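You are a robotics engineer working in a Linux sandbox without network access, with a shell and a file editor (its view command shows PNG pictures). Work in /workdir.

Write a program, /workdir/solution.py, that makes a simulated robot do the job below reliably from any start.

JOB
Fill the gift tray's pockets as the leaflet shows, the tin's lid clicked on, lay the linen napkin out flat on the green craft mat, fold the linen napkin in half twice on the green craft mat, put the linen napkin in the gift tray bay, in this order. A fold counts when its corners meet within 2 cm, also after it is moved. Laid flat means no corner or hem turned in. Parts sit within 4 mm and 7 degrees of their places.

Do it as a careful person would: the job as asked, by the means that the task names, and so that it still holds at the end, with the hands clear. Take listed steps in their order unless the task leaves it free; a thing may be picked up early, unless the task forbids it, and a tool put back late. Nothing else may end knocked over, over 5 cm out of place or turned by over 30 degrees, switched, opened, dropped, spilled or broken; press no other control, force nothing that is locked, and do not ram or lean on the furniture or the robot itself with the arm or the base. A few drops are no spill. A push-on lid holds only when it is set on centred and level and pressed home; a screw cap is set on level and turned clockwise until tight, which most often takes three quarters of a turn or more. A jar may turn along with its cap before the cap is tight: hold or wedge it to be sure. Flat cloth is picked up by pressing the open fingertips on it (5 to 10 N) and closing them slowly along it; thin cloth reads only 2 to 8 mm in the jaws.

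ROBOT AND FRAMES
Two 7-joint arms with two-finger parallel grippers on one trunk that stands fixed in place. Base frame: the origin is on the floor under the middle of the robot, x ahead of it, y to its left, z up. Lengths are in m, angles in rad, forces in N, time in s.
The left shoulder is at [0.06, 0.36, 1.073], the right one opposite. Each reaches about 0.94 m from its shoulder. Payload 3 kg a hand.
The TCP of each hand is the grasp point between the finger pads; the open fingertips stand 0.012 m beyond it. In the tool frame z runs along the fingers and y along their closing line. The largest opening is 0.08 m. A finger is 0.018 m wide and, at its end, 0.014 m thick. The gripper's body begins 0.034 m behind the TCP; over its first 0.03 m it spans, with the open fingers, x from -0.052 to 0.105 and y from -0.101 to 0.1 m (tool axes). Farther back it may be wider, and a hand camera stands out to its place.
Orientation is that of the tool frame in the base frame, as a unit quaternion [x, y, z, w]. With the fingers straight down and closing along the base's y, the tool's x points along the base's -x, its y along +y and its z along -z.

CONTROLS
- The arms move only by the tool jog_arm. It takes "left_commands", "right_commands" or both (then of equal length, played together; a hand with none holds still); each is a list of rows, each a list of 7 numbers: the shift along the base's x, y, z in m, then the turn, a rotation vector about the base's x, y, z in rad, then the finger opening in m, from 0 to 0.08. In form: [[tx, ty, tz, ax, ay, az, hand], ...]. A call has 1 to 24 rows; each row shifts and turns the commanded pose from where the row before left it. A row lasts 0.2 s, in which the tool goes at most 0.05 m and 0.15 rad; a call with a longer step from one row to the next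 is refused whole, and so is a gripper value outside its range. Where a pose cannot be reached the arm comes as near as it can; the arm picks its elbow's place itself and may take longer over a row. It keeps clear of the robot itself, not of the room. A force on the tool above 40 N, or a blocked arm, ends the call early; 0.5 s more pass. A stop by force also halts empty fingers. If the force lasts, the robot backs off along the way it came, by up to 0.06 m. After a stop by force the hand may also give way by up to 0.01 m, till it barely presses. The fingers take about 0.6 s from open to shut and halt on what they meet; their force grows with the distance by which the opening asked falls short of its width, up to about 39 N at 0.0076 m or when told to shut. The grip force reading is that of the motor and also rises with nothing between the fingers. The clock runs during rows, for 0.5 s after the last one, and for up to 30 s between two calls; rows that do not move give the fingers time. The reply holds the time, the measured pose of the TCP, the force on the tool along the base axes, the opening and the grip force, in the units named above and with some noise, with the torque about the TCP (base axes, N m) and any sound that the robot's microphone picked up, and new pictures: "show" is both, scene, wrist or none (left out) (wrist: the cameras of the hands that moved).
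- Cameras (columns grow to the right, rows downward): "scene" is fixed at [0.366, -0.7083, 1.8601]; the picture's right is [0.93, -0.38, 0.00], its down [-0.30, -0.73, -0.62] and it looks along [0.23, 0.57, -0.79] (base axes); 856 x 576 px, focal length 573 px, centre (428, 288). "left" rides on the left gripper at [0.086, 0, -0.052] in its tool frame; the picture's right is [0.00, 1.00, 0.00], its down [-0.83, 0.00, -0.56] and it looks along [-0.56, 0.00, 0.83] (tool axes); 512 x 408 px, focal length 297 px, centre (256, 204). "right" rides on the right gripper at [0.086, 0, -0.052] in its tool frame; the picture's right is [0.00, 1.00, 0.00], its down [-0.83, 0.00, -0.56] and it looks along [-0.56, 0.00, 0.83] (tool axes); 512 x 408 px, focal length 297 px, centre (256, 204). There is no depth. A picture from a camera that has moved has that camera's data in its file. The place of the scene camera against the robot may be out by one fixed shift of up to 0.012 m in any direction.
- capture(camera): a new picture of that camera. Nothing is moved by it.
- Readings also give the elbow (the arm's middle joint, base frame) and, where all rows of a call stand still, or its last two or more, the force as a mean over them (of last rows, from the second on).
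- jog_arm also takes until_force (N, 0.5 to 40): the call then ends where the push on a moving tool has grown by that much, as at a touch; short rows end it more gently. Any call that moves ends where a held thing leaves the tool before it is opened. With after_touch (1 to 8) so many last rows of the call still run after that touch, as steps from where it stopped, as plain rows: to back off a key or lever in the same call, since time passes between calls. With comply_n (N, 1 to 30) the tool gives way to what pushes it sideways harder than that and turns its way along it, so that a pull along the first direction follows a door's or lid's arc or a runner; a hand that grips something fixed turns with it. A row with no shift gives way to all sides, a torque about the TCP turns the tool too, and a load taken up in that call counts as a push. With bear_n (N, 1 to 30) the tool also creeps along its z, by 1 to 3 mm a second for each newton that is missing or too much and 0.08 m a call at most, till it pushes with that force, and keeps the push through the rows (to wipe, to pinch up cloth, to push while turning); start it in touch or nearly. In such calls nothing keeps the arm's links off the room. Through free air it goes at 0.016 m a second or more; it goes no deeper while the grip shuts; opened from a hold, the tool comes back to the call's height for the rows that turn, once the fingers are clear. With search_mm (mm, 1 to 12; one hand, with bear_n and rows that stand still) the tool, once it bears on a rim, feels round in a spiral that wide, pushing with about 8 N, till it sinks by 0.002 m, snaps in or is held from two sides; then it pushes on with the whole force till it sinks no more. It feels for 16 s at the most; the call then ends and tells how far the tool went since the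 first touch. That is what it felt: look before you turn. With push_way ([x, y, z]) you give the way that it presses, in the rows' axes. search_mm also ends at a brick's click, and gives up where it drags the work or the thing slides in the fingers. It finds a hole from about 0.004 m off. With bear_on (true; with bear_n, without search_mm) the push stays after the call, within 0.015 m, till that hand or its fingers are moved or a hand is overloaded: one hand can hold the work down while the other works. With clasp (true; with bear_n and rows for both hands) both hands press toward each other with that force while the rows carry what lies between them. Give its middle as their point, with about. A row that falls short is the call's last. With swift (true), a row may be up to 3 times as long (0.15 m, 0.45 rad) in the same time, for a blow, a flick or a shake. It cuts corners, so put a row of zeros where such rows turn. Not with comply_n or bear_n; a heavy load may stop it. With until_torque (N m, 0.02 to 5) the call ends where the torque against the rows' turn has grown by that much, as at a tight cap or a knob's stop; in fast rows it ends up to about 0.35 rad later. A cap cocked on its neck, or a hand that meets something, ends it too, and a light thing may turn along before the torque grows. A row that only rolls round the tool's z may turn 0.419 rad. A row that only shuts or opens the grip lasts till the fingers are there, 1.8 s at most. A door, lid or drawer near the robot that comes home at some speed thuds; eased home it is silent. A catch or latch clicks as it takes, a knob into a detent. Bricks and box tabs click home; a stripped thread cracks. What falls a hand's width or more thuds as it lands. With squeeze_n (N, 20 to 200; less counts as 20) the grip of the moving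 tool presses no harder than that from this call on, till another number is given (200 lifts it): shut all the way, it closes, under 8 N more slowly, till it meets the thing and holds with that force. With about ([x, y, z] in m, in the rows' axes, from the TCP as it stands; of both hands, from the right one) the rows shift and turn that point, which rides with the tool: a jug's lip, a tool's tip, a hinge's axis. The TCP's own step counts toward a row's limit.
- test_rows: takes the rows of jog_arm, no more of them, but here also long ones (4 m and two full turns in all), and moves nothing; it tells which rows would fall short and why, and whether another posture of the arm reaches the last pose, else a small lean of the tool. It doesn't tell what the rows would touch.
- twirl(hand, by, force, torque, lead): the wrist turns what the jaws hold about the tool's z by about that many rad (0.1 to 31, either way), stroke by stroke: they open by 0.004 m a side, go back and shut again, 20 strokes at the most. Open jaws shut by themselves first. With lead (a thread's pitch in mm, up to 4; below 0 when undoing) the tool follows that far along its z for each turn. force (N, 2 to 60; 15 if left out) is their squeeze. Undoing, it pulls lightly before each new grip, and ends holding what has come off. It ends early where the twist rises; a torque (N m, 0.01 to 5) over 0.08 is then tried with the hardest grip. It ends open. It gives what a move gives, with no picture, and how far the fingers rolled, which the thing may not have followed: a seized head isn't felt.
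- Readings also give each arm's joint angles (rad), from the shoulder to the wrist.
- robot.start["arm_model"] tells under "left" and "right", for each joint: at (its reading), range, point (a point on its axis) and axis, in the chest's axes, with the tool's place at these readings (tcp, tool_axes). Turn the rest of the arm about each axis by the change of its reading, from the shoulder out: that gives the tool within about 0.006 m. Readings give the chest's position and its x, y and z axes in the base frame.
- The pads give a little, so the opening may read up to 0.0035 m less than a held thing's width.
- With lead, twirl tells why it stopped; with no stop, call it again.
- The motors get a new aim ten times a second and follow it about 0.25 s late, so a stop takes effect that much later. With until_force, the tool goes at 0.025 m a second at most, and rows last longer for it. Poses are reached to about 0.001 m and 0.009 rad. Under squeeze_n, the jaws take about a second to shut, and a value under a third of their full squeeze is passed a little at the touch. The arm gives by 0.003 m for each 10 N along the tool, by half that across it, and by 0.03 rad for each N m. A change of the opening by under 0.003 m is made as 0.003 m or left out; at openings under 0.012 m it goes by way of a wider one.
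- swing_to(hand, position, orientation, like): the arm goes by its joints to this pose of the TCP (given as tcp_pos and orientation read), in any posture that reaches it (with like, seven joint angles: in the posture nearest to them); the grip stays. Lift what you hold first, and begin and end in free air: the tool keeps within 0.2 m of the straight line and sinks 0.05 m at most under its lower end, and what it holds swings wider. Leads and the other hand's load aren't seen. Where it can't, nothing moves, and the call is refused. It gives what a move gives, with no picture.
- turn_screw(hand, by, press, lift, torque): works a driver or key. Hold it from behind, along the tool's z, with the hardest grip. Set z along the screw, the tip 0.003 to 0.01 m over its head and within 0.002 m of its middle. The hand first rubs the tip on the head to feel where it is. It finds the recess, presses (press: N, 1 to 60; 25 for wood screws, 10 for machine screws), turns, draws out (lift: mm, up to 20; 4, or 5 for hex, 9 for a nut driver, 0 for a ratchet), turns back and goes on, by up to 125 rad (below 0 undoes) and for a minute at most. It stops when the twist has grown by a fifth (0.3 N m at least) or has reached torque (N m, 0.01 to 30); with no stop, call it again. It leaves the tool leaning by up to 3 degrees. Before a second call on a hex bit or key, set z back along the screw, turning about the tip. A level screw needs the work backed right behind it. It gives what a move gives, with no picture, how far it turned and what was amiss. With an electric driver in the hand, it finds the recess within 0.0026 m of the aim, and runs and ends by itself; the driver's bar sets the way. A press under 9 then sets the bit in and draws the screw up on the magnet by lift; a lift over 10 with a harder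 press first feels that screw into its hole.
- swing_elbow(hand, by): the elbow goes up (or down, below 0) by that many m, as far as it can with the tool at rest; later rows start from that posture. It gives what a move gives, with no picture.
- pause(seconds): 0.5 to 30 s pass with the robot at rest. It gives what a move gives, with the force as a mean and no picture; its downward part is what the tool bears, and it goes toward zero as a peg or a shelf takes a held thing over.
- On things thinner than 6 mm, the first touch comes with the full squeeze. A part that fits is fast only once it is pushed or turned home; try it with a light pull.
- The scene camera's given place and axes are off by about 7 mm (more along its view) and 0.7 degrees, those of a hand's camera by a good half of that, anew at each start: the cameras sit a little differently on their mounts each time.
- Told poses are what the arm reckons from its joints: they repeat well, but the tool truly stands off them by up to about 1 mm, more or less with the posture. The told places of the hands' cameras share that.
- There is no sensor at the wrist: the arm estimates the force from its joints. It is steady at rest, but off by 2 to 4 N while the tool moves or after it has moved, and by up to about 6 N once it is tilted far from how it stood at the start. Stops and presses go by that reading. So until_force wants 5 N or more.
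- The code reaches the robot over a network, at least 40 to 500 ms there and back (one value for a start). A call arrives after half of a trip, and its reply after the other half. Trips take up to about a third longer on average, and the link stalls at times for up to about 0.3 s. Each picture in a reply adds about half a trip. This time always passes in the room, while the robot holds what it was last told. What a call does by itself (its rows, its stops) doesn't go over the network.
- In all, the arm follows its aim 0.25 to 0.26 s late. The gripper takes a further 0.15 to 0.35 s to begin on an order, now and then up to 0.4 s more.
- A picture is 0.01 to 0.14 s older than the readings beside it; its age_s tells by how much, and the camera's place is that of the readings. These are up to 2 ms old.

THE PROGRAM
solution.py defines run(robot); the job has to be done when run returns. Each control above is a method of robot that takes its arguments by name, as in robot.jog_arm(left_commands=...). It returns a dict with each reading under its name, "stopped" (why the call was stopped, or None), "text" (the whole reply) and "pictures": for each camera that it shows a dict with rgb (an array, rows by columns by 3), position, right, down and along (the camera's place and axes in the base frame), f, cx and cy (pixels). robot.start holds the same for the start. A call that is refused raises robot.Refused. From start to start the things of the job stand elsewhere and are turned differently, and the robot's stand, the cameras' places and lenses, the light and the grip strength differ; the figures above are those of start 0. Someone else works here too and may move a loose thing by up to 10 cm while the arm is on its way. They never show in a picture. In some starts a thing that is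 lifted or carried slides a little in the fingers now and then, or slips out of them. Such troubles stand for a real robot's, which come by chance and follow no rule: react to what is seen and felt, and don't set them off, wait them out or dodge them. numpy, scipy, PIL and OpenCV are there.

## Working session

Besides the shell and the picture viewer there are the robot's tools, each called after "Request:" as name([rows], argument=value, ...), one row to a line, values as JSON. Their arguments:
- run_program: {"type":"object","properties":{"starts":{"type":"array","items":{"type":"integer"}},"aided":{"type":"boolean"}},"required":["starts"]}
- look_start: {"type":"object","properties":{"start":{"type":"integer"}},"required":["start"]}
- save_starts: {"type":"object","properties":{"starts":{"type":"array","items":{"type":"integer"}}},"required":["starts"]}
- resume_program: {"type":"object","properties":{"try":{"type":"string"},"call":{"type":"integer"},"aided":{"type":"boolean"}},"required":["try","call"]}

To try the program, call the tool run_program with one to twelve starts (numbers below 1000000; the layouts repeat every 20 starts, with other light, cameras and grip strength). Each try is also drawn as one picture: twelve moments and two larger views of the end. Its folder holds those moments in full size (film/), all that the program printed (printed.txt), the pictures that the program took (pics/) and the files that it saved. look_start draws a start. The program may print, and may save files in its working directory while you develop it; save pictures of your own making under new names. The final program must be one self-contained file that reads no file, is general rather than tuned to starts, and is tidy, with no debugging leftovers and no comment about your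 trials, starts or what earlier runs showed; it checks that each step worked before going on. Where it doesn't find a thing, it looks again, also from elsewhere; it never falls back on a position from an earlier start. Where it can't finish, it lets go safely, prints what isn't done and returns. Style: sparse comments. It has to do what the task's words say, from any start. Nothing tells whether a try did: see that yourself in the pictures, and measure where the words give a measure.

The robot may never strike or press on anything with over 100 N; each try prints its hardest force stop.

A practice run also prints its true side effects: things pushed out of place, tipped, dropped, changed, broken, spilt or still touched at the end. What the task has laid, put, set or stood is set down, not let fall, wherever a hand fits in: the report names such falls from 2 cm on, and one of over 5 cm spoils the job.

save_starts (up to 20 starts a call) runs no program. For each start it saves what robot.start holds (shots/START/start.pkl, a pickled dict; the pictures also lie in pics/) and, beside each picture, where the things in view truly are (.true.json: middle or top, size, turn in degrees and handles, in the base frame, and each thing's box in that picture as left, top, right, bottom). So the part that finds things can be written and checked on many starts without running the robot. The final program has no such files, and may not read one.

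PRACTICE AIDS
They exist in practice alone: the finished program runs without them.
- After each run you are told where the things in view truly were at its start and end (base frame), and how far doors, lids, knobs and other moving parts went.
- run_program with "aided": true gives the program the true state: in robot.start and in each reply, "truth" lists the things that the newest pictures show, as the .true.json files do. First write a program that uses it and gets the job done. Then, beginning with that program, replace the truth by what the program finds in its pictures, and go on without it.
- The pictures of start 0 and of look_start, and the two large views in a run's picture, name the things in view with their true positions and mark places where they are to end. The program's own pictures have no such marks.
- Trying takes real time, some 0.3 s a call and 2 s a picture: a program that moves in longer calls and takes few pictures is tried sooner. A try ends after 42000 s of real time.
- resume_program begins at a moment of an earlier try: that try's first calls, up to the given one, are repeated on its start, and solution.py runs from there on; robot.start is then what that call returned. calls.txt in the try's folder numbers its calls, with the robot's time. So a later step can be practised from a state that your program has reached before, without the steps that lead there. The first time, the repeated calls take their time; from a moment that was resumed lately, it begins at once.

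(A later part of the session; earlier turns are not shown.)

```bash
cd /workdir; cat src/cloth.py
```

```text
# ---------------------------------------------------------------- handling the napkin

TOUCH = MAT + TIPS
OTHER = {"left": "right", "right": "left"}
FLANK = {"left": 1, "right": -1}
FACING = {"left": np.radians(-90), "right": np.radians(107)}
SWEEP = {"left": np.radians([-125, -58]), "right": np.radians([85, 133])}
HIGHEST = {"left": 1.5, "right": 1.44}
LOWEST = {"left": 1.0, "right": 1.04}
RAISED = np.radians(34)


def aslant(way, pitch):
    """Fingers toward this bearing and this far above level, the camera on top."""
    return upright(way + np.pi, -SQUARE - pitch)


def stance(hand, xy, yaw, floor=MAT, lean=0.0):
    """The pose that presses both fingertips down at xy, or None where it is out of reach."""
    for lean in sorted(np.radians(np.arange(-31, 23)), key=lambda a: abs(a - lean)):
        ahead = TIPS * np.sin(lean) - 0.007 * np.clip(lean / 0.1, -1, 1)
        pos = at(xy - ahead * heading(yaw), floor - 0.0007 + TIPS * np.cos(lean) + 0.007 * abs(np.sin(lean)))
        if 0.26 < stretch(hand, pos, upright(yaw, lean)) < 0.694:
            return pos, upright(yaw, lean), lean
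    return None


class Pinch:
    """Where and how a hand pinches; slide is the way it goes while it shuts."""

    def __init__(self, hand, xy, yaw, opening, slide=(0, 0), floor=MAT, lean=0.0):
        self.hand, self.xy, self.yaw, self.opening = hand, np.asarray(xy, float), yaw, opening
        self.slide = np.asarray(slide, float)
        self.pose = stance(hand, self.xy, yaw, floor, lean)


def side_pinch(hand, xy, inward, bite, floor=MAT, lean=0.0):
    """Closes evenly along a side with the camera outside, a little askew where the arm reaches no other way."""
    yaw = easy_yaw(hand, xy, bearing(inward), 2 * np.pi)
    pinches = [Pinch(hand, xy, yaw + FLANK[hand] * skew, bite, floor=floor, lean=lean) for skew in np.arange(0, 0.5, 0.06)]
    return next((p for p in pinches if p.pose), pinches[0])


class Hold:
    """Cloth held by one hand or taut between both; its angle is the bearing from the right side to the left one."""

    def __init__(self, rig, width=None, lean=0.0, angle=None):
        span = (rig.pos("left") - rig.pos("right"))[:2]
        hands = HANDS if angle is None else HANDS[:1]
        self.angle, self.width = (bearing(span), width or norm(span)) if angle is None else (angle, 0.0)
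        self.lean = lean
        self.yaws = {h: rig.yaw(h) - self.angle for h in hands}

    def places(self, xy, angle, width=None):
        half = (width or self.width) / 2 * heading(angle)
        return {h: xy + FLANK[h] * half for h in self.yaws}

    def station(self, xy, heights, angle, width=None):
        station = {}
        for (hand, place), z in zip(self.places(xy, angle, width).items(), np.broadcast_to(heights, 2)):
            station[hand] = at(place, z), reaching(hand, at(place, z), upright(angle + self.yaws[hand], self.lean))
        return station

    def within_reach(self, xy, z, angle):
        for _ in range(40):
            place = self.places(xy, angle).get("right")
            if place is None or in_reach("right", at(place, z)):
                break
            xy = xy - 0.005 * heading(radial("right", place) * (z > 0.9))
        return xy


class Napkin:
    """The work on the napkin."""

    def __init__(self, rig, tray):
        self.rig, self.tray, self.mat, self.place, self.spot = rig, tray, None, None, None

    # ------------------------------------------------------------ looking

    def view_from(self, xy, height):
        rig, xy, lean = self.rig, np.asarray(xy, float), np.radians(-20)
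        yaw = float(np.clip(radial("left", xy), -0.3, 0.3))
        pos = viewpoint(at(xy - heading(yaw) * height * 0.15, MAT + height), yaw, lean)
        while stretch("left", pos, upright(yaw, lean)) > 0.68:
            pos, lean = pos - at(heading(radial("left", pos)) * 0.015, 0), lean + 0.03
        rig.travel(*rig.route("left", pos, yaw, lean, OPEN))
        return rig.look("left")

    def find_mat(self):
        """Finds the mat, the napkin's place at the corner that both arms reach, and the spot where the napkin is hung."""
        views, guess = [], self.tray.world([0.12, 0.48])
        for _ in range(4):
            views.append(self.view_from(guess - [0.02, 0], 0.58))
            for mat in map(green_area, (views[-1:], views)):
                if mat is not None and mat.half.min() > 0.255:
                    self.mat, self.place = mat, Frame(mat.world(0.012 - mat.half), mat.yaw, (0, 0))
                    self.spot = np.array([0.48, np.clip(mat.centre[1] - 0.2, 0.12, 0.17)])
                    while norm(self.place.world([0, SIDE]) - SHOULDER["left"][:2]) < 0.29 or self.place.centre[0] < 0.33:
                        self.place.centre = self.place.world([0.005, 0])
                    for _ in range(4):
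                        if norm(self.place.world([SIDE / 2, 0.012]) - SHOULDER["right"][:2]) > 0.818:
                            self.place.centre = self.place.world([-0.004, -0.004])
                    log("mat", mat.centre, mat.yaw, mat.half, "origin", self.place.centre)  #DBG
                    return
            guess = np.array([0.6, 0.4]) if mat is None else mat.centre
        raise Trouble("the mat was not found")

    def outline(self, view, z):
        mask = napkin_pixels(view, self.mat)
        shape = None if mask is None else Outline(view, mask, z)
        if shape is not None:  #DBG
            log("outline", round(shape.area / SIDE ** 2, 3), shape.centre)  #DBG
        return shape

    def survey(self, xy, height=0.44, z=MAT + 0.002):
        for guess, above in ((xy, height), (self.mat.centre, 0.56), (self.tray.world([0.2, 0.06]), 0.5), (self.tray.centre, 0.5)):
            shape = self.outline(self.view_from(guess, above), z)
            if shape is not None and (shape.seen.mean() < 0.98 or norm(shape.centre - guess) > 0.12):
                shape = self.outline(self.view_from(shape.centre, height + 0.03), z)
            if shape is not None and shape.area > 0.004:
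                return shape
        raise Trouble("the napkin was not found")

    def sight(self, hand, turn, z, top, depth):
        """What the hand's camera, at this height, sees of the hanging cloth from top down."""
        rot = aslant(FACING[hand] + 0.4 * turn, RAISED)
        pos = at(self.spot - 0.27 * heading(FACING[hand] + turn), z) - rot.apply(CAMERA_AT)
        self.move({hand: (at(pos, max(pos[2], LOWEST[hand])), rot, OPEN)}, {"rows": 1})
        return Screen(self.rig.look(hand), at(self.spot, top), depth)

    # ------------------------------------------------------------ moves

    def move(self, *stations, **options):
        stopped = self.rig.travel(*stations, **options)
        if stopped:
            raise Trouble(f"a move ended early: {stopped}")

    def lifted(self, hand, by, shift=(0, 0)):
        """The pose of a hand that rises from where it aims."""
        pos, rot = self.rig.aim[hand]
        return pos + at(shift, by), reaching(hand, pos + at(shift, by), rot)

    def park(self):
        rig = self.rig
        pos = rig.pos("right")
        rig.travel({"right": (at(pos, max(pos[2], 0.88)),)}, *rig.route("right", at([0.40, self.tray.centre[1] - 0.32], 1.02), 0.3, 0.0))

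    def hover(self, pinches, above=0.05):
        if any(p.pose is None for p in pinches):
            raise Trouble("the napkin is out of reach")
        for p in pinches:
            self.move(*self.rig.route(p.hand, p.pose[0] + UP * above, p.yaw, p.pose[2], p.opening))
        self.move({p.hand: (p.pose[0] + UP * 0.016, p.pose[1]) for p in pinches} | {"pace": 0.03})
        self.rig.settle(*(p.hand for p in pinches))

    def pinch(self, *pinches, above=0.05):
        """Sets the fingertips down and closes them along the cloth, without a rest in between."""
        rig, rows = self.rig, {}
        self.hover(pinches, above)
        steps = int(max(p.opening for p in pinches) / 0.0065)
        for p in pinches:
            down = np.r_[p.pose[0] - rig.pos(p.hand), (p.pose[1] * rig.rot(p.hand).inv()).as_rotvec()]
            openings = [*np.linspace(p.opening, 0.013, steps)[1:], 0.0, 0.0, 0.0]
            rows[p.hand] = [[*(down * t), p.opening] for t in (0.4, 0.3, 0.2, 0.1)] + [
                [*(p.slide / len(openings)), 0, 0, 0, 0.02 * (-1) ** i, o] for i, o in enumerate(openings)]
            rig.grip[p.hand] = 0.0
        rig.play(rows, squeeze_n=200)
        for p in pinches: rig.look(p.hand)  #DBG
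        rig.travel({p.hand: (rig.pos(p.hand) + UP * 0.025,) for p in pinches} | {"pace": 0.013})
        self.check(*(p.hand for p in pinches))

    def holds(self, hand):
        return self.rig.grip[hand] < 0.01 and self.rig.width(hand) >= 0.0011

    def check(self, *hands):
        for hand in hands:
            if not self.holds(hand):
                raise Trouble(f"the {hand} hand holds no cloth")

    def drop(self, *hands):
        self.rig.travel({h: (None, None, 0.04) for h in hands}, {h: self.lifted(h, 0.08) for h in hands})

    def abandon(self):
        """Sets down on the mat whatever the hands still hold, and takes them clear."""
        rig = self.rig
        holders = sorted(filter(self.holds, HANDS), key=lambda h: rig.pos(h)[2])
        if max(rig.pos(h)[2] for h in holders or HANDS) < TOUCH + 0.05:
            holders = []
        for hand in HANDS:
            if hand not in holders[-1:]:
                pos = rig.pos(hand)
                aside = at(pos[:2] + [0, FLANK[hand] * 0.12 * (pos[2] > 0.95)], max(pos[2], 0.95))
                rig.travel({hand: (None, None, 0.05)}, {hand: (aside, reaching(hand, aside, rig.rot(hand)))})
        if "right" not in holders[-1:]:
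            self.park()
        if "left" not in holders[-1:]:
            rig.travel(*rig.route("left", at(self.place.world([0.2, 0.42]), 1.15), 0.0))
        for hand in holders[-1:]:
            xy = self.place.world([0.1, 0.08] if hand == "right" else [0.2, 0.2])
            for place, z in ((rig.pos(hand), 1.25), (xy + [0.06, 0], 1.2), (xy, TOUCH + 0.03)):
                rig.travel(*rig.route(hand, at(place, z), radial(hand, place)), pace=0.035)
            self.drop(hand)
            self.park()

    def glide(self, hold, xy, z, angle):
        """Carries the hold gently, rising first."""
        now = np.array([self.rig.pos(h) for h in hold.yaws])
        span = now[0] - now[-1]
        start = np.r_[now.mean(0)[:2], hold.angle, norm(span[:2]), now[0, 2], now[-1, 2]]
        way = np.r_[xy, angle, hold.width, z, z] - start
        n = 4 + int(max(norm(way[:2]) + abs(way[2]) * hold.width / 2, abs(way[2]) * 0.35, abs(way[4])) / 0.03)
        stations = []
        for t in np.arange(1, n + 1) / n:
            s = start + way * np.repeat([0.5 - 0.5 * np.cos(np.pi * t), np.sin(SQUARE * t)], (4, 2))
            stations.append(hold.station(s[:2], s[4:], s[2], s[3]))
        self.move(*stations, {"rows": 3})
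        self.rig.settle(*hold.yaws)
        hold.angle = angle
        self.check(*hold.yaws)

    def draw(self, hold, origin, way, angle, path, pace=0.035):
        """Lifts the cloth clear, then draws it along a path of distances from the origin and heights."""
        places = self.mat.local([origin + way * d for d, _ in path])
        places[:, 0] = np.minimum(places[:, 0], self.mat.half[0] - 0.06)
        path = [(hold.within_reach(xy, TOUCH + z, angle), TOUCH + z, angle) for xy, (_, z) in zip(self.mat.world(places), path)]
        self.glide(hold, *path[0])
        self.rig.look("left")  #DBG
        self.move(*(hold.station(*p) for p in path[1:]), pace=pace)
        self.check(*hold.yaws)

    def shove(self, xy, yaw, path, opening=OPEN):
        """The left fingertips press on the cloth and take it along a path of places and turns."""
        rig, turn = self.rig, path[-1][1]
        yaw = easy_yaw("left", xy, yaw, turn=turn)
        press = Pinch("left", xy, yaw, opening)
        self.hover([press])
        z, stations, last = press.pose[0][2], [], (xy, 0.0)
        for place, turn in path:
            rows = int(max(norm(place - last[0]) / 0.018, abs(turn - last[1]) / 0.12)) + 1
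            stations.append({"left": (at(place, z), upright(yaw + turn)), "rows": rows})
            last = place, turn
        rig.travel({"left": press.pose[:2], "pace": 0.005}, *stations, {"left": (at(last[0], z + 0.06),), "pace": 0.025})

    # ------------------------------------------------------------ opening it out in the air

    def grab(self, shape, heaped):
        """The left hand takes the napkin, a heap by its top and anything else by a pinch, and hangs it up."""
        rig, core = self.rig, shape.core(0.04)
        beyond = np.abs(norm(core - SHOULDER["left"][:2], axis=1) - 0.59) - 0.23
        xy = core[np.argmin(norm(core - (shape.centre if heaped else [0.45, 0.6]), axis=1) + 10 * np.maximum(beyond, 0))]
        floor = MAT + 0.003 * self.tray.holds(xy) + 0.001 * np.clip(SIDE ** 2 / shape.area - 1, 0, 4)
        pinch = Pinch("left", xy, radial("left", xy), 0.06, floor=floor)
        if heaped and pinch.pose:
            self.move(*rig.route("left", pinch.pose[0] + UP * 0.1, pinch.yaw, pinch.pose[2], 0.04))
            for height in (0.04, 0.02):
                if not self.holds("left"):
                    self.move({"left": (None, None, 0.04)}, {"left": (pinch.pose[0] + UP * height,), "pace": 0.015}, {"left": (None, None, 0.0)}, squeeze_n=200)
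        if not self.holds("left"):
            self.pinch(pinch, above=0.08)
        self.move(*rig.route("left", at(xy + 0.1 * (self.spot - xy), 1.0), pinch.yaw), pace=0.035)
        self.move(*rig.route("left", at(xy + 0.6 * (self.spot - xy), 1.25), 0.3), pace=0.035)
        self.move(*rig.route("left", at(self.spot, HIGHEST["left"]), SQUARE, np.radians(-60)), pace=0.035)

    def take(self, hand, point, way, opening):
        """Closes the raised fingers on a point of the hanging cloth; backs off again if they stay empty."""
        way = np.clip(FACING[hand] + wrap(way - FACING[hand], np.pi), *SWEEP[hand])
        back = -at(heading(way), 0.25)
        self.move({hand: (point + 0.08 * back, aslant(way, RAISED), opening)}, {hand: (point + 0.04 * back,), "pace": 0.025},
                  {hand: (point,), "pace": 0.014})
        self.rig.look(hand)  #DBG
        self.move({hand: (None, None, 0.0)}, squeeze_n=200)
        self.rig.look(hand); dbg_take(self.rig, hand, way)  #DBG
        if not self.holds(hand):
            self.move({hand: (None, None, opening)}, {hand: (point + 0.12 * back * [1, 1, 0],)})
        return self.holds(hand)

    def level(self, middle, apart, rots):
        """Swings both hands about each other till they are level, never farther apart than the cloth allows."""
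        rig = self.rig
        start, span = (rig.pos("left") + rig.pos("right")) / 2, rig.pos("left") - rig.pos("right")
        swing = Rot.align_vectors([[0, 1, 0]], [span])[0].as_rotvec()
        turns = {h: (rots[h] * rig.rot(h).inv()).as_rotvec() for h in HANDS}
        stations = []
        for t in np.arange(1, 9) / 8:
            half = Rot.from_rotvec(swing * t).apply(span) * (1 + t * (apart / norm(span) - 1)) / 2
            stations.append({h: (start + t * (middle - start) + FLANK[h] * half, Rot.from_rotvec(turns[h] * t) * rig.rot(h)) for h in HANDS})
        self.move(*stations, pace=0.03)

    def hand_over(self, hand):
        """The hand takes the lowest tip of what the other one holds, which then lets go."""
        rig, holder = self.rig, OTHER[hand]
        tag("tip " + hand)  #DBG
        if rig.rot(hand).apply(UP)[2] < -0.85:
            self.move(*rig.route(hand, at(self.spot + [0, FLANK[hand] * 0.36], 1.12), FACING[hand] + FLANK[hand] * (np.pi - 0.2), -0.35, OPEN))
        for turn in (0, -0.4, 0, -0.4):
            self.move({holder: (at(self.spot, HIGHEST[holder]), aslant(FACING[holder] + turn * (0.7 + 0.3 * (hand == "right")), np.radians(-30)))}, pace=0.025)
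            self.check(holder)
            screens = [self.sight(hand, 0, HIGHEST[holder] - 0.36, HIGHEST[holder] - 0.08, 0.44)]
            z = (screens[0].lowest() or [at(self.spot, 1.1)])[0][2]
            screens += [self.sight(hand, aside, min(z, 1.28), z + 0.14, 0.2) for aside in (-0.42, 0.42)]
            found = hanging_tip(screens)
            dbg_tip(rig, holder, found)  #DBG
            if found is None or norm(found[0][:2] - self.spot) > 0.16 or not 0.15 < HIGHEST[holder] - found[0][2] < 0.485:
                raise Trouble("no tip of the napkin hangs free")
            if self.take(hand, found[0] + UP * V["depth"], found[1], V["open"]):
                break
        self.check(hand)
        rots = {h: aslant(FACING[h], np.radians(-50)) for h in HANDS}
        if hand == "left":
            rots[hand] = Rot.from_euler("y", V["roll"], degrees=True) * rots[hand]
        self.level(at(self.spot, 1.33), min(norm(rig.pos("left") - rig.pos("right")), 0.22), rots)
        self.check(hand)
        self.move({holder: (None, None, 0.05)}, {holder: (at(self.spot + [0, FLANK[holder] * 0.24], 1.3),)})

    def second_corner(self):
        """The right hand takes the outer of the two corners that hang beside the left hand's. Tells the yaw that untwists the hem."""
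        rig, top = self.rig, at(self.spot, 1.41)
        tag("B")  #DBG
        self.move(*rig.route("left", top, 1.5, 0.0), pace=0.025)
        yaws = list(np.radians([-60, -105, -10, -150]))
        for _ in range(7):
            if not yaws:
                break
            yaw = yaws.pop(0)
            self.move(*rig.route("left", top, yaw, 0.0), {"rows": 8})
            self.check("left")
            found = outer_corner([self.sight("right", turn, top[2] - drop, top[2] - 0.19, 0.18) for turn, drop in ((0, 0.22), (-0.42, 0.32), (0.42, 0.32))])
            dbg_corner(rig, yaw, found)  #DBG
            if found is None or not 0.23 < top[2] - found[0][2] < 0.303:
                continue
            tip, _, side = found
            way = bearing(top - tip)
            turn = wrap(FACING["right"] - side * 0.25 - way)
            if abs(turn) > 0.35:
                yaws.insert(0, np.clip(yaw + turn, -3.9, 1.5))
            elif self.take("right", tip + V["depth"] * unit(at(heading(way - side * 0.55), 0.8)), way, V["open2"]):
                wound = wrap(side * (yaw - way) - 2.6) + 2.6
                return SQUARE + 2 * np.pi * round((yaw - side * wound - way) / (2 * np.pi))
            else:
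                yaws.insert(0, yaw)
        return None

    def unfurl(self):
        """Ends with the napkin hanging open from two neighbouring corners."""
        rig = self.rig
        for _ in range(V["swaps"]):
            self.hand_over("right")
            self.hand_over("left")
            yaw = self.second_corner() if rig.width("left") < 0.0045 else None
            if yaw is not None:
                break
            self.move(*rig.route("left", at(self.spot, 1.41), 1.5, 0.0))
        else:
            raise Trouble("no second corner came free")
        tag("lay")  #DBG
        yaw = float(np.clip(yaw, radial("left", self.place.world([0, SIDE])) - 3.45, 1.5))
        log("untwist", np.degrees(yaw)); print("u%d" % np.degrees(yaw), end=" ")  #DBG
        self.move(*rig.route("left", rig.pos("left") - UP * 0.02, yaw, 0.0))
        yaws, lean = {"left": yaw, "right": radial("right", self.place.centre) - 1.96}, np.radians(-15)
        self.level(at(self.spot + [0, 0.03], 1.2), 0.29, {h: upright(yaws[h], lean) for h in HANDS})
        self.check(*HANDS)
        hold = Hold(rig, SIDE - 1.5 * V["depth"] - 0.004, lean)
        hold.yaws = {h: yaws[h] - SQUARE for h in HANDS}
        return hold

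    def lay(self, hold):
        """Draws the napkin out on the mat toward the robot."""
        self.draw(hold, self.place.world([0.012, SIDE / 2]), -heading(self.mat.yaw), self.mat.yaw + SQUARE,
                  [(-0.41, 0.365), (-0.345, 0.29), (-0.16, 0.135), (-0.035, 0.045), (0, 0.026)])
        self.rig.look("left"); self.rig.look("right")  #DBG
        self.drop(*HANDS)
        self.park()

    def is_flat(self, shape):
        quad = shape.quadrangle()
        if quad is None:
            return False
        sides = norm(quad - np.roll(quad, 1, 0), axis=1)
        dent = max(abs(cv2.pointPolygonTest(np.float32(quad * 1000), tuple(map(float, p * 1000)), True)) for p in shape.points) / 1000
        log("flat?", sides, dent, shape.area / SIDE ** 2, self.place.local(quad).ravel())  #DBG
        return sides.min() > SIDE - 0.018 and dent < 0.012 and shape.area > 0.93 * SIDE ** 2 and self.mat.holds(quad, -0.01).all()

    def flatten(self, shape, heaped):
        for _ in range(V["rounds"]):
            try:
                tag("grab")  #DBG
                self.grab(shape, heaped)
                self.lay(self.unfurl())
                heaped = False
            except Trouble as trouble:
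                log("TROUBLE", trouble); print("!" + TAG[0], str(trouble)[-18:] if "early" not in str(trouble) else str(trouble)[20:70], end="; ")  #DBG
                self.abandon()
                heaped = not heaped or shape.area > 0.5 * SIDE ** 2
            tag("o")  #DBG
            shape = self.survey(self.place.world([0.17, 0.19]))
            status()  #DBG
            if self.is_flat(shape):
                return shape
        raise Trouble("the napkin could not be laid flat")

    # ------------------------------------------------------------ folding

    def drape(self, hold, crease, way, angle, bite, thick):
        """Lays the doubled cloth down behind its crease and lets the crease tip over."""
        rig, hang = self.rig, (SIDE - bite) / 2
        self.draw(hold, crease - way * bite / 2, way, angle,
                  [(-hang - 0.05, hang + 0.03), (-hang - 0.005, hang - 0.02), (-0.075, 0.075), (-0.025, 0.03), (0, thick + 0.004)], 0.03)
        rig.look("left")  #DBG
        rig.travel({h: (rig.aim[h][0] + at(way * 0.012, 0.002), None, 0.03) for h in hold.yaws} | {"rows": 4})
        rig.travel({h: self.lifted(h, 0.012, way * 0.04) for h in hold.yaws} | {"pace": 0.015},
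                   {h: self.lifted(h, 0.1, way * 0.04) for h in hold.yaws})

    def first_fold(self, shape):
        """Both hands lift the napkin by the middles of its side hems."""
        tag("F1")  #DBG
        quad = shape.quadrangle()
        ends = {"right": quad[:2].mean(0), "left": quad[2:].mean(0)}
        line = unit(ends["left"] - ends["right"])
        self.pinch(*(side_pinch(h, ends[h] - FLANK[h] * line * 0.012, -FLANK[h] * line, V["b1"]) for h in HANDS[::-1]), above=0.04)
        crease = self.place.world([max(0.04, 0.42 - self.place.centre[0]), 0.18])
        self.drape(Hold(self.rig), crease, -heading(self.mat.yaw), self.mat.yaw + SQUARE, V["b1"], 0.003)
        self.park()
        tag("o1")  #DBG
        return self.survey(crease + [0.085, 0], 0.38, MAT + 0.003)

    def second_fold(self, shape):
        """The left hand lifts the strip by its middle."""
        tag("F2")  #DBG
        quad, bite, way = shape.quadrangle(), V["b2"], across(heading(self.mat.yaw))
        if quad is None:
            raise Trouble("the strip is out of shape")
        middle, angle = quad.mean(0), bearing(quad[2:].mean(0) - quad[:2].mean(0)) - SQUARE
        if V["f2"] == "one":
            self.pinch(Pinch("left", middle, angle, bite, floor=MAT + 0.001))
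            crease = self.place.world([0.18, 0.3])
            self.drape(Hold(self.rig, angle=angle), crease, way, self.mat.yaw, bite, 0.006)
        else:
            turn, way = wrap(self.mat.yaw + SQUARE - angle), -heading(self.mat.yaw)
            self.shove(middle, angle, [(self.place.world([0.185, 0.19]), 0.3 * turn), (self.place.world([0.185, 0.17]), 0.7 * turn),
                                       (self.place.world([0.17, 0.085 if self.place.centre[1] > 0.2 else 0.1]), turn)])
            tag("o1b")  #DBG
            quad = self.survey(self.place.world([0.17, 0.1]), 0.38, MAT + 0.003).quadrangle(); dbg_gaps(2)
            tag("F2")  #DBG
            ends = {"right": quad[:2].mean(0), "left": quad[2:].mean(0)}
            line = across(unit(quad[1:3].mean(0) - quad[[0, 3]].mean(0)))
            lean = float(np.arcsin(max(0.262 - (norm(ends["left"] - ends["right"]) - 0.03), 0) / 0.38))
            self.pinch(*(side_pinch(h, quad.mean(0) + line * (line @ (ends[h] - quad.mean(0)) - FLANK[h] * 0.016), -FLANK[h] * line, bite, MAT + 0.001, lean) for h in HANDS[::-1]), above=0.04)
            crease = self.place.world([max(0.04, 0.42 - self.place.centre[0]), 0.11])
            self.drape(Hold(self.rig, lean=lean), crease, way, self.mat.yaw + SQUARE, bite, 0.006)
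            self.park()
        tag("o2")  #DBG
        return self.survey(crease - way * 0.085, 0.28, MAT + 0.005), way

    def stow(self, shape, out):
        """Takes the packet by its last crease, which faces out, and draws it out in the bay."""
        tag("T")  #DBG
        rig, quad, inner = self.rig, shape.quadrangle(), V["inner"]
        if quad is None:
            raise Trouble("the packet is out of shape")
        a, b = max(zip(quad, np.roll(quad, -1, 0)), key=lambda side: (side[0] + side[1]) @ out)
        out, opening = -across(unit(b - a)), inner + 0.012
        hang = 2 * ((a + b) / 2 - quad.mean(0)) @ out - inner
        xy, angle = (a + b) / 2 + out * (opening / 2 - inner), bearing(out) - SQUARE
        turn = wrap(self.tray.yaw - angle)
        self.pinch(Pinch("left", xy, easy_yaw("left", xy, angle, turn=turn), opening, -out * (opening - 0.008) / 2, MAT + 0.003))
        log("T width", rig.width("left"))  #DBG
        hold, way = Hold(rig, angle=angle), across(heading(self.tray.yaw))
        self.glide(hold, rig.pos("left")[:2] - out * hang * 0.7, TOUCH + hang + 0.07, angle)
        self.draw(hold, self.tray.world(BAY) + way * (hang - inner) / 2, way, angle + turn,
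                  [(-hang - 0.025, hang + 0.07), (-hang - 0.02, hang + 0.02), (-hang + 0.005, hang - 0.015), (-0.06, 0.065), (-0.02, 0.032), (0, 0.02)], 0.025)
        rig.look("left")  #DBG
        rig.travel({"left": (rig.aim["left"][0] + at(way * 0.012, 0), None, 0.035), "rows": 4})
        rig.travel({"left": self.lifted("left", 0.008, way * 0.035), "pace": 0.015}, {"left": self.lifted("left", 0.1, way * 0.035)})
        tag("o3")  #DBG
        return self.survey(self.tray.world(BAY), 0.3, MAT + 0.008)
```

```bash
cd /workdir; cat src/core.py src/see_cloth.py
```

```text
"""Packs the gift tray, then lays out, folds and stows the napkin."""
import itertools

import cv2
import numpy as np
from scipy import ndimage
from scipy.optimize import least_squares
from scipy.spatial.transform import Rotation as Rot

HANDS = ("left", "right")
BENCH = 0.74
TIPS = 0.012
OPEN = 0.08
SQUARE = np.pi / 2
DOWN = Rot.from_quat([0, 1, 0, 0])
UP = np.array([0.0, 0.0, 1.0])
CAMERA_AT = np.array([0.086, 0.0, -0.052])
SHOULDER = {"left": np.array([0.06, 0.36, 1.073]), "right": np.array([0.06, -0.36, 1.073])}
norm = np.linalg.norm


class Trouble(Exception):
    """A step did not work."""


# ---------------------------------------------------------------- geometry

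def unit(v):
    v = np.asarray(v, float)
    return v / max(norm(v), 1e-12)


def heading(angle):
    return np.array([np.cos(angle), np.sin(angle)])


def bearing(v):
    return float(np.arctan2(v[1], v[0]))


def across(v):
    return np.array([-v[1], v[0]])


def wrap(angle, period=2 * np.pi):
    return (angle + period / 2) % period - period / 2


def at(xy, z):
    return np.array([xy[0], xy[1], z], float)


def upright(yaw=0.0, lean=0.0):
    """Fingers down, the camera behind the heading yaw, fingertips swung ahead by lean."""
    return Rot.from_euler("z", yaw) * Rot.from_euler("y", -lean) * DOWN


def radial(hand, xy):
    return bearing(np.asarray(xy)[:2] - SHOULDER[hand][:2])


def stretch(hand, pos, rot):
    """Distance from the shoulder to the wrist."""
    z = rot.apply(UP)
    v = np.asarray(pos) - 0.207 * z - SHOULDER[hand]
    axial = v @ z
    return float(np.hypot(axial, norm(v - axial * z) - 0.088))


def wrist_room(hand, xy, yaw):
    """Angle left to the nearer stop of the last joint; yaw is not wrapped."""
    turn = (yaw - radial(hand, xy)) * (1 if hand == "left" else -1)
    return min(2.07 - turn, turn + 3.64)


def reaching(hand, pos, wanted):
    """The orientation nearest to the wanted one that the arm reaches comfortably."""
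    side = at(across(heading(radial(hand, pos))), 0.0)
    tried = []
    for lean in sorted(np.radians(np.arange(-30, 76, 2)), key=abs):
        tried.append(Rot.from_rotvec(-lean * side) * wanted)
        if 0.27 <= stretch(hand, pos, tried[-1]) <= 0.69:
            return tried[-1]
    return min(tried, key=lambda rot: abs(stretch(hand, pos, rot) - 0.5))


def in_reach(hand, pos):
    return stretch(hand, pos, reaching(hand, pos, DOWN)) <= 0.692


def easy_yaw(hand, xy, yaw, period=np.pi, turn=0.0):
    """The equivalent yaw that suits the wrist best, also after a further turn."""
    return min((yaw + k * period for k in range(-4, 5)), key=lambda y: abs(y + turn / 2 - radial(hand, xy))
               + 30 * max(0.0, 0.3 - min(wrist_room(hand, xy, y), wrist_room(hand, xy, y + turn))))


class View:
    """A picture with the pose of its camera."""

    def __init__(self, picture, mount=None, opening=OPEN):
        self.rgb = np.asarray(picture["rgb"])
        self.light = np.log(cv2.GaussianBlur(self.rgb.astype(np.float32), (0, 0), 0.7) + 4)
        self.told = np.array(picture["position"], float), Rot.from_matrix(
            np.array([picture["right"], picture["down"], picture["along"]], float).T).as_matrix()
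        self.f, self.centre = picture["f"], np.array([picture["cx"], picture["cy"]]) - 0.5
        self.size = self.rgb.shape[1::-1]
        self.opening, self.clear = opening, self.unhidden(opening)
        self.correct(np.zeros(6) if mount is None else mount)

    def unhidden(self, opening):
        """One where neither the hand's own fingers nor the picture's border are near."""
        mask = np.zeros(self.size[::-1], np.uint8)
        mask[3:-3, 3:-3] = 1
        axes = np.array([[0, 1, 0], [-0.829, 0, -0.559], [-0.559, 0, 0.829]])
        for side in (-1, 1):
            box = np.array([[x, side * (opening / 2 + y), z] for x in (-0.013, 0.013) for y, z in
                            ((-0.002, 0.014), (0.018, 0.014), (-0.002, -0.034), (0.036, -0.034))])
            q = (box - CAMERA_AT) @ axes.T
            cv2.fillConvexPoly(mask, cv2.convexHull(np.int32(q[:, :2] / q[:, 2:] * self.f + self.centre)), 0)
        return np.float32(mask)

    def correct(self, mount):
        pos, axes = self.told
        self.pos = pos + axes @ mount[:3]
        self.axes = axes @ Rot.from_rotvec(mount[3:]).as_matrix()

    def project(self, points):
        q = (np.asarray(points, float) - self.pos) @ self.axes
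        return q[..., :2] / np.maximum(q[..., 2:], 1e-4) * self.f + self.centre

    def ray(self, pixels):
        q = (np.asarray(pixels, float) - self.centre) / self.f
        return np.concatenate([q, np.ones_like(q[..., :1])], -1) @ self.axes.T

    def on_plane(self, pixels, z):
        d = self.ray(pixels)
        return self.pos + d * (z - self.pos[2]) / np.minimum(d[..., 2:], -1e-6)

    def sample(self, image, pixels):
        p = np.asarray(pixels, np.float32)
        grid = p.reshape(-1, p.shape[-2], 2)
        out = cv2.remap(image, grid[..., 0], grid[..., 1], cv2.INTER_LINEAR, borderValue=0)
        return out.reshape(p.shape[:-1] + image.shape[2:])


class Chart:
    """A level raster over the bench: columns run along x, rows along y."""

    def __init__(self, middle, half, step):
        self.step = step
        self.origin = np.asarray(middle, float)[:2] - half
        n = np.round(2 * np.broadcast_to(half, 2) / step).astype(int) + 1
        self.xy = self.origin + step * np.stack(np.meshgrid(np.arange(n[0]), np.arange(n[1])), -1)

    def draw(self, view, image, z):
        points = np.concatenate([self.xy, np.full(self.xy.shape[:2] + (1,), z)], -1)
        return view.sample(image, view.project(points))

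    def world(self, cells):
        return self.origin + self.step * np.asarray(cells, float)

    def cell(self, xy):
        return (np.asarray(xy, float) - self.origin) / self.step


# ---------------------------------------------------------------- the robot

class Rig:
    """Both arms, moved through absolute poses."""

    def __init__(self, robot):
        self.robot = robot
        self.state = dict(robot.start)
        self.grip = {h: OPEN for h in HANDS}
        self.mount = {h: np.zeros(6) for h in HANDS}
        self.heard = ""
        dbg_init(self)  #DBG
        self.aim = {h: (self.pos(h), self.rot(h)) for h in HANDS}

    def call(self, control, **arguments):
        reply = getattr(self.robot, control)(**arguments)
        self.state.update(reply)
        self.heard += "".join(line for line in reply["text"].lower().splitlines() if "sound" in line or "heard" in line)
        dbg_call(self, control, arguments, reply)  #DBG
        return reply

    def pos(self, hand):
        return np.array(self.state[hand + "_tcp_pos"], float)

    def rot(self, hand):
        return Rot.from_quat(self.state[hand + "_orientation"])

    def force(self, hand):
        return np.array(self.state[hand + "_contact_force"], float)

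    def width(self, hand):
        return float(self.state[hand + "_grip_width"])

    def joints(self, hand):
        return np.array(self.state[hand + "_joint angles"], float)

    def yaw(self, hand):
        """The hand's yaw, unwrapped the way its last joint stands."""
        y = self.rot(hand).apply([0, 1, 0])
        rough = radial(hand, self.pos(hand)) + self.joints(hand)[6] * (1 if hand == "left" else -1)
        return rough + wrap(bearing(y) - np.pi / 2 - rough)

    def look(self, hand):
        return View(self.call("capture", camera=hand)["pictures"][hand], self.mount[hand], self.width(hand))

    def play(self, rows, **options):
        """Sends rows in as many calls as needed; returns why they stopped, or None."""
        for first in range(0, len(next(iter(rows.values()))), 24):
            batch = {h: np.array(r[first:first + 24], float) for h, r in rows.items()}
            stopped = self.call("jog_arm", **{h + "_commands": r.tolist() for h, r in batch.items()}, **options)["stopped"]
            for h, r in batch.items():
                pos, rot = self.aim[h]
                for row in r:
                    pos, rot = pos + row[:3], Rot.from_rotvec(row[3:6]) * rot
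                self.aim[h] = pos, rot
                if not stopped and (norm(pos - self.pos(h)) > 0.014 or (rot * self.rot(h).inv()).magnitude() > 0.12):
                    stopped = "fell short"
                    log("FELL SHORT", h, pos)  #DBG
            if stopped:
                self.aim.update({h: (self.pos(h), self.rot(h)) for h in rows})
                return stopped
        return None

    def settle(self, *hands):
        """At rest in free air, the measured pose is the commanded one."""
        self.aim.update({h: (self.pos(h), self.rot(h)) for h in hands})

    def travel(self, *stations, pace=0.048, **options):
        """Each station maps hands to (position, orientation, opening); None keeps a value."""
        hands = [h for h in HANDS if any(h in s for s in stations)]
        now = dict(self.aim)
        rows = {h: [] for h in hands}
        for station in stations:
            steps = {}
            for h in hands:
                pos, rot, grip = (*station.get(h, ()), None, None, None)[:3]
                pos = now[h][0] if pos is None else np.asarray(pos, float)
                rot = now[h][1] if rot is None else rot
                if grip is not None:
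                    self.grip[h] = float(np.clip(grip, 0.0, OPEN))
                steps[h] = np.r_[pos - now[h][0], (rot * now[h][1].inv()).as_rotvec()]
                now[h] = pos, rot
            need = max(max(norm(s[:3]) / station.get("pace", pace), norm(s[3:]) / 0.145) for s in steps.values())
            n = max(int(np.ceil(need)), station.get("rows", 1))
            for h in hands:
                rows[h] += [np.r_[steps[h] / n, self.grip[h]]] * n
        return self.play(rows, **options)

    def route(self, hand, pos, yaw, lean=None, grip=None):
        """Stations of a straight move in which the wrist turns the way its joint allows."""
        start, pos, yaw0 = self.pos(hand), np.asarray(pos, float), self.yaw(hand)
        goal = reaching(hand, pos, upright(yaw)) if lean is None else upright(yaw, lean)
        tilt0 = (upright(yaw0).inv() * self.rot(hand)).as_rotvec()
        tilt1 = (upright(yaw).inv() * goal).as_rotvec()
        n = int(np.ceil(abs(yaw - yaw0) / 1.4)) or 1
        return [{hand: (start + t * (pos - start),
                        upright(yaw0 + t * (yaw - yaw0)) * Rot.from_rotvec(tilt0 + t * (tilt1 - tilt0)), grip)}
                for t in np.arange(1, n + 1) / n]

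    def go(self, hand, pos=None, rot=None, grip=None, **options):
        return self.travel({hand: (pos, rot, grip)}, **options)


def viewpoint(camera, yaw, lean):
    """Where the TCP is when the hand's camera is at this place."""
    return np.asarray(camera, float) - upright(yaw, lean).apply(CAMERA_AT)


# ---------------------------------------------------------------- seeing the mat and the napkin

MAT = 0.742
SIDE = 0.335


def redness(rgb):
    light = np.log(cv2.GaussianBlur(rgb.astype(np.float32), (0, 0), 0.8) + 4)
    return light[..., 0] - light[..., 1]


def grown(mask, by):
    return cv2.dilate(mask.astype(np.uint8), cv2.getStructuringElement(cv2.MORPH_ELLIPSE, (2 * by + 1,) * 2)) > 0


def biggest(mask, weight=None):
    labels, count = ndimage.label(mask)
    if not count:
        return mask
    return labels == 1 + np.argmax(ndimage.sum(mask if weight is None else weight, labels, range(1, count + 1)))


class Frame:
    """A level rectangle: local x points away from the robot, local y to its left."""

    def __init__(self, centre, yaw, half):
        self.centre, self.yaw, self.half = np.asarray(centre, float), yaw, np.asarray(half, float)
        self.axes = np.array([heading(yaw), across(heading(yaw))])

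    def local(self, xy):
        return (np.asarray(xy, float)[..., :2] - self.centre) @ self.axes.T

    def world(self, xy):
        return self.centre + np.asarray(xy, float) @ self.axes

    def holds(self, xy, margin=0.0):
        return np.all(np.abs(self.local(xy)) <= self.half - margin, axis=-1)


def enclosing(points):
    """The smallest Frame round the points."""
    yaw = wrap(np.radians(cv2.minAreaRect(np.float32(points) * 1000)[2]), np.pi / 2)
    turned = Frame((0, 0), yaw, (0, 0))
    low, high = turned.local(points).min(0), turned.local(points).max(0)
    return Frame(turned.world((low + high) / 2), yaw, (high - low) / 2)


def green_area(views):
    chart = Chart((0.7, 0.3), np.array([0.55, 0.75]), 0.003)
    green = sum(chart.draw(v, np.float32((redness(v.rgb) < -0.17) & (v.rgb[..., 1] > 0.97 * v.rgb[..., 2])), MAT) for v in views)
    green = biggest(ndimage.binary_opening(green > 0.5, iterations=2))
    return enclosing(chart.xy[green]) if green.sum() > 1000 else None


def napkin_pixels(view, mat):
    red = redness(view.rgb)
    sure = ndimage.binary_opening(red > 0.56, iterations=1)
    if sure.sum() < 150:
        return None
    level = np.median(red[biggest(sure)])
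    sure = ndimage.binary_opening(red > level - 0.17, iterations=1)
    grid = np.stack(np.meshgrid(np.arange(view.size[0]), np.arange(view.size[1])), -1)
    over_mat = mat.holds(view.on_plane(grid, MAT), 0.012)
    mask = sure | (over_mat & (red > level - 0.55)) | (grown(sure, 2) & (red > level - 0.28))
    return ndimage.binary_fill_holes(biggest(mask, sure))


class Corner:
    """A tip of an outline with the directions and straight lengths of its two edges."""

    def __init__(self, tip, edges, lengths, blunt):
        self.tip, self.edges, self.lengths, self.blunt = tip, edges, lengths, blunt
        self.angle = np.degrees(np.arccos(np.clip(edges[0] @ edges[1], -1, 1)))
        self.inward = unit(edges[0] + edges[1])
        self.doubt = (abs(self.angle - 90) / 14) ** 2 + (blunt / 0.006) ** 2 + (0.03 / min(lengths)) ** 2

    def edge_toward(self, xy):
        return int(self.edges[1] @ (xy - self.tip) > self.edges[0] @ (xy - self.tip))


class Outline:
    """The napkin's outline on a level plane, in steps of 2 mm."""
    STEP = 0.002

    def __init__(self, view, mask, z):
        contour = max(cv2.findContours(cv2.resize(mask.astype(np.uint8), None, fx=2, fy=2, interpolation=cv2.INTER_NEAREST),
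                                       cv2.RETR_EXTERNAL, cv2.CHAIN_APPROX_NONE)[0], key=len)[:, 0]
        cut = grown(view.clear < 1, 2)[contour[:, 1] // 2, contour[:, 0] // 2]
        pixels = ndimage.gaussian_filter1d((contour - 0.5) / 2, 2.0, axis=0, mode="wrap")
        points = view.on_plane(pixels, z)[:, :2]
        away = norm(points - view.pos[:2], axis=1)
        points = view.pos[:2] + (points - view.pos[:2]) * np.minimum(1, 0.9 / away)[:, None]
        path = np.r_[0, np.cumsum(norm(np.diff(points, axis=0), axis=1))]
        marks = np.arange(0, path[-1], self.STEP)
        self.points = np.stack([np.interp(marks, path, points[:, i]) for i in (0, 1)], 1)
        self.seen = np.interp(marks, path, 1.0 * (cut | (away > 0.9))) < 0.01
        moments = cv2.moments(np.float32(self.points * 1000))
        self.area = moments["m00"] / 1e6
        self.centre = np.array([moments["m10"], moments["m01"]]) / max(moments["m00"], 1) / 1000
        self.corners = self.find_corners()

    def covers(self, xy):
        """Distance inside the outline."""
        return cv2.pointPolygonTest(np.float32(self.points * 1000), tuple(float(c) * 1000 for c in xy[:2]), True) / 1000

    def core(self, depth):
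        """The places that lie this far inside the outline, or as far as any does."""
        places = Chart(self.centre, 0.2, 0.008).xy.reshape(-1, 2)
        depths = np.array([self.covers(xy) for xy in places])
        return places[depths >= min(depth, depths.max())]

    def edge(self, start, way):
        """A line through the outline that leaves this index: point, direction, straight length."""
        run = (start + way * np.arange(3, min(190, len(self.points) // 2))) % len(self.points)
        points, n = self.points[run], 10
        for _ in range(4):
            middle = points[:min(n, 30)].mean(0)
            along = np.linalg.svd(points[:min(n, 30)] - middle)[2][0]
            along = along * np.sign(along @ (middle - self.points[start]) or 1)
            off = np.abs((points - middle) @ across(along)) > 0.002 + 0.06 * self.STEP * np.arange(len(run))
            n = max(int(np.argmax(np.r_[off | ~self.seen[run], True])), 4)
        return middle, along, (n + 3) * self.STEP

    def find_corners(self):
        p, corners = self.points, []
        if len(p) < 60:
            return corners
        back, ahead = np.roll(p, 9, 0) - p, np.roll(p, -9, 0) - p
        turn = np.sign(np.sum(p[:, 0] * np.roll(p[:, 1], -1) - p[:, 1] * np.roll(p[:, 0], -1)))
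        angle = np.arctan2(turn * (ahead[:, 0] * back[:, 1] - ahead[:, 1] * back[:, 0]), np.sum(back * ahead, 1)) % (2 * np.pi)
        clear = ndimage.minimum_filter1d(self.seen, 9, mode="wrap")
        for i in np.flatnonzero((angle == ndimage.minimum_filter1d(angle, 15, mode="wrap")) & (angle < 2.4) & clear):
            (p0, e0, l0), (p1, e1, l1) = self.edge(i, -1), self.edge(i, 1)
            if abs(e0 @ e1) < 0.95:
                tip = p0 + e0 * np.linalg.solve(np.array([e0, -e1]).T, p1 - p0)[0]
                blunt = norm(p - tip, axis=1).min()
                corners.append(Corner(tip if blunt < 0.008 else p[i], (e0, e1), (l0, l1), blunt))
        return corners

    def quadrangle(self):
        """The four corners of a roughly rectangular outline: near right, far right, far left, near left."""
        box = enclosing(self.points)
        local, lines = box.local(self.points), []
        for axis, side in ((1, -1), (0, 1), (1, 1), (0, -1)):
            points = self.points[(np.abs(local[:, 1 - axis]) < 0.85 * box.half[1 - axis]) & (side * local[:, axis] > box.half[axis] - 0.035)]
            if len(points) < 20:
                return None
            vx, vy, x, y = cv2.fitLine(np.float32(points * 1000), cv2.DIST_L1, 0, 0.01, 0.001).ravel()
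            lines.append(np.cross([x / 1000, y / 1000, 1], [vx, vy, 0]))
        crossings = np.cross(np.roll(lines, 1, 0), lines)
        return crossings[:, :2] / crossings[:, 2:]
```

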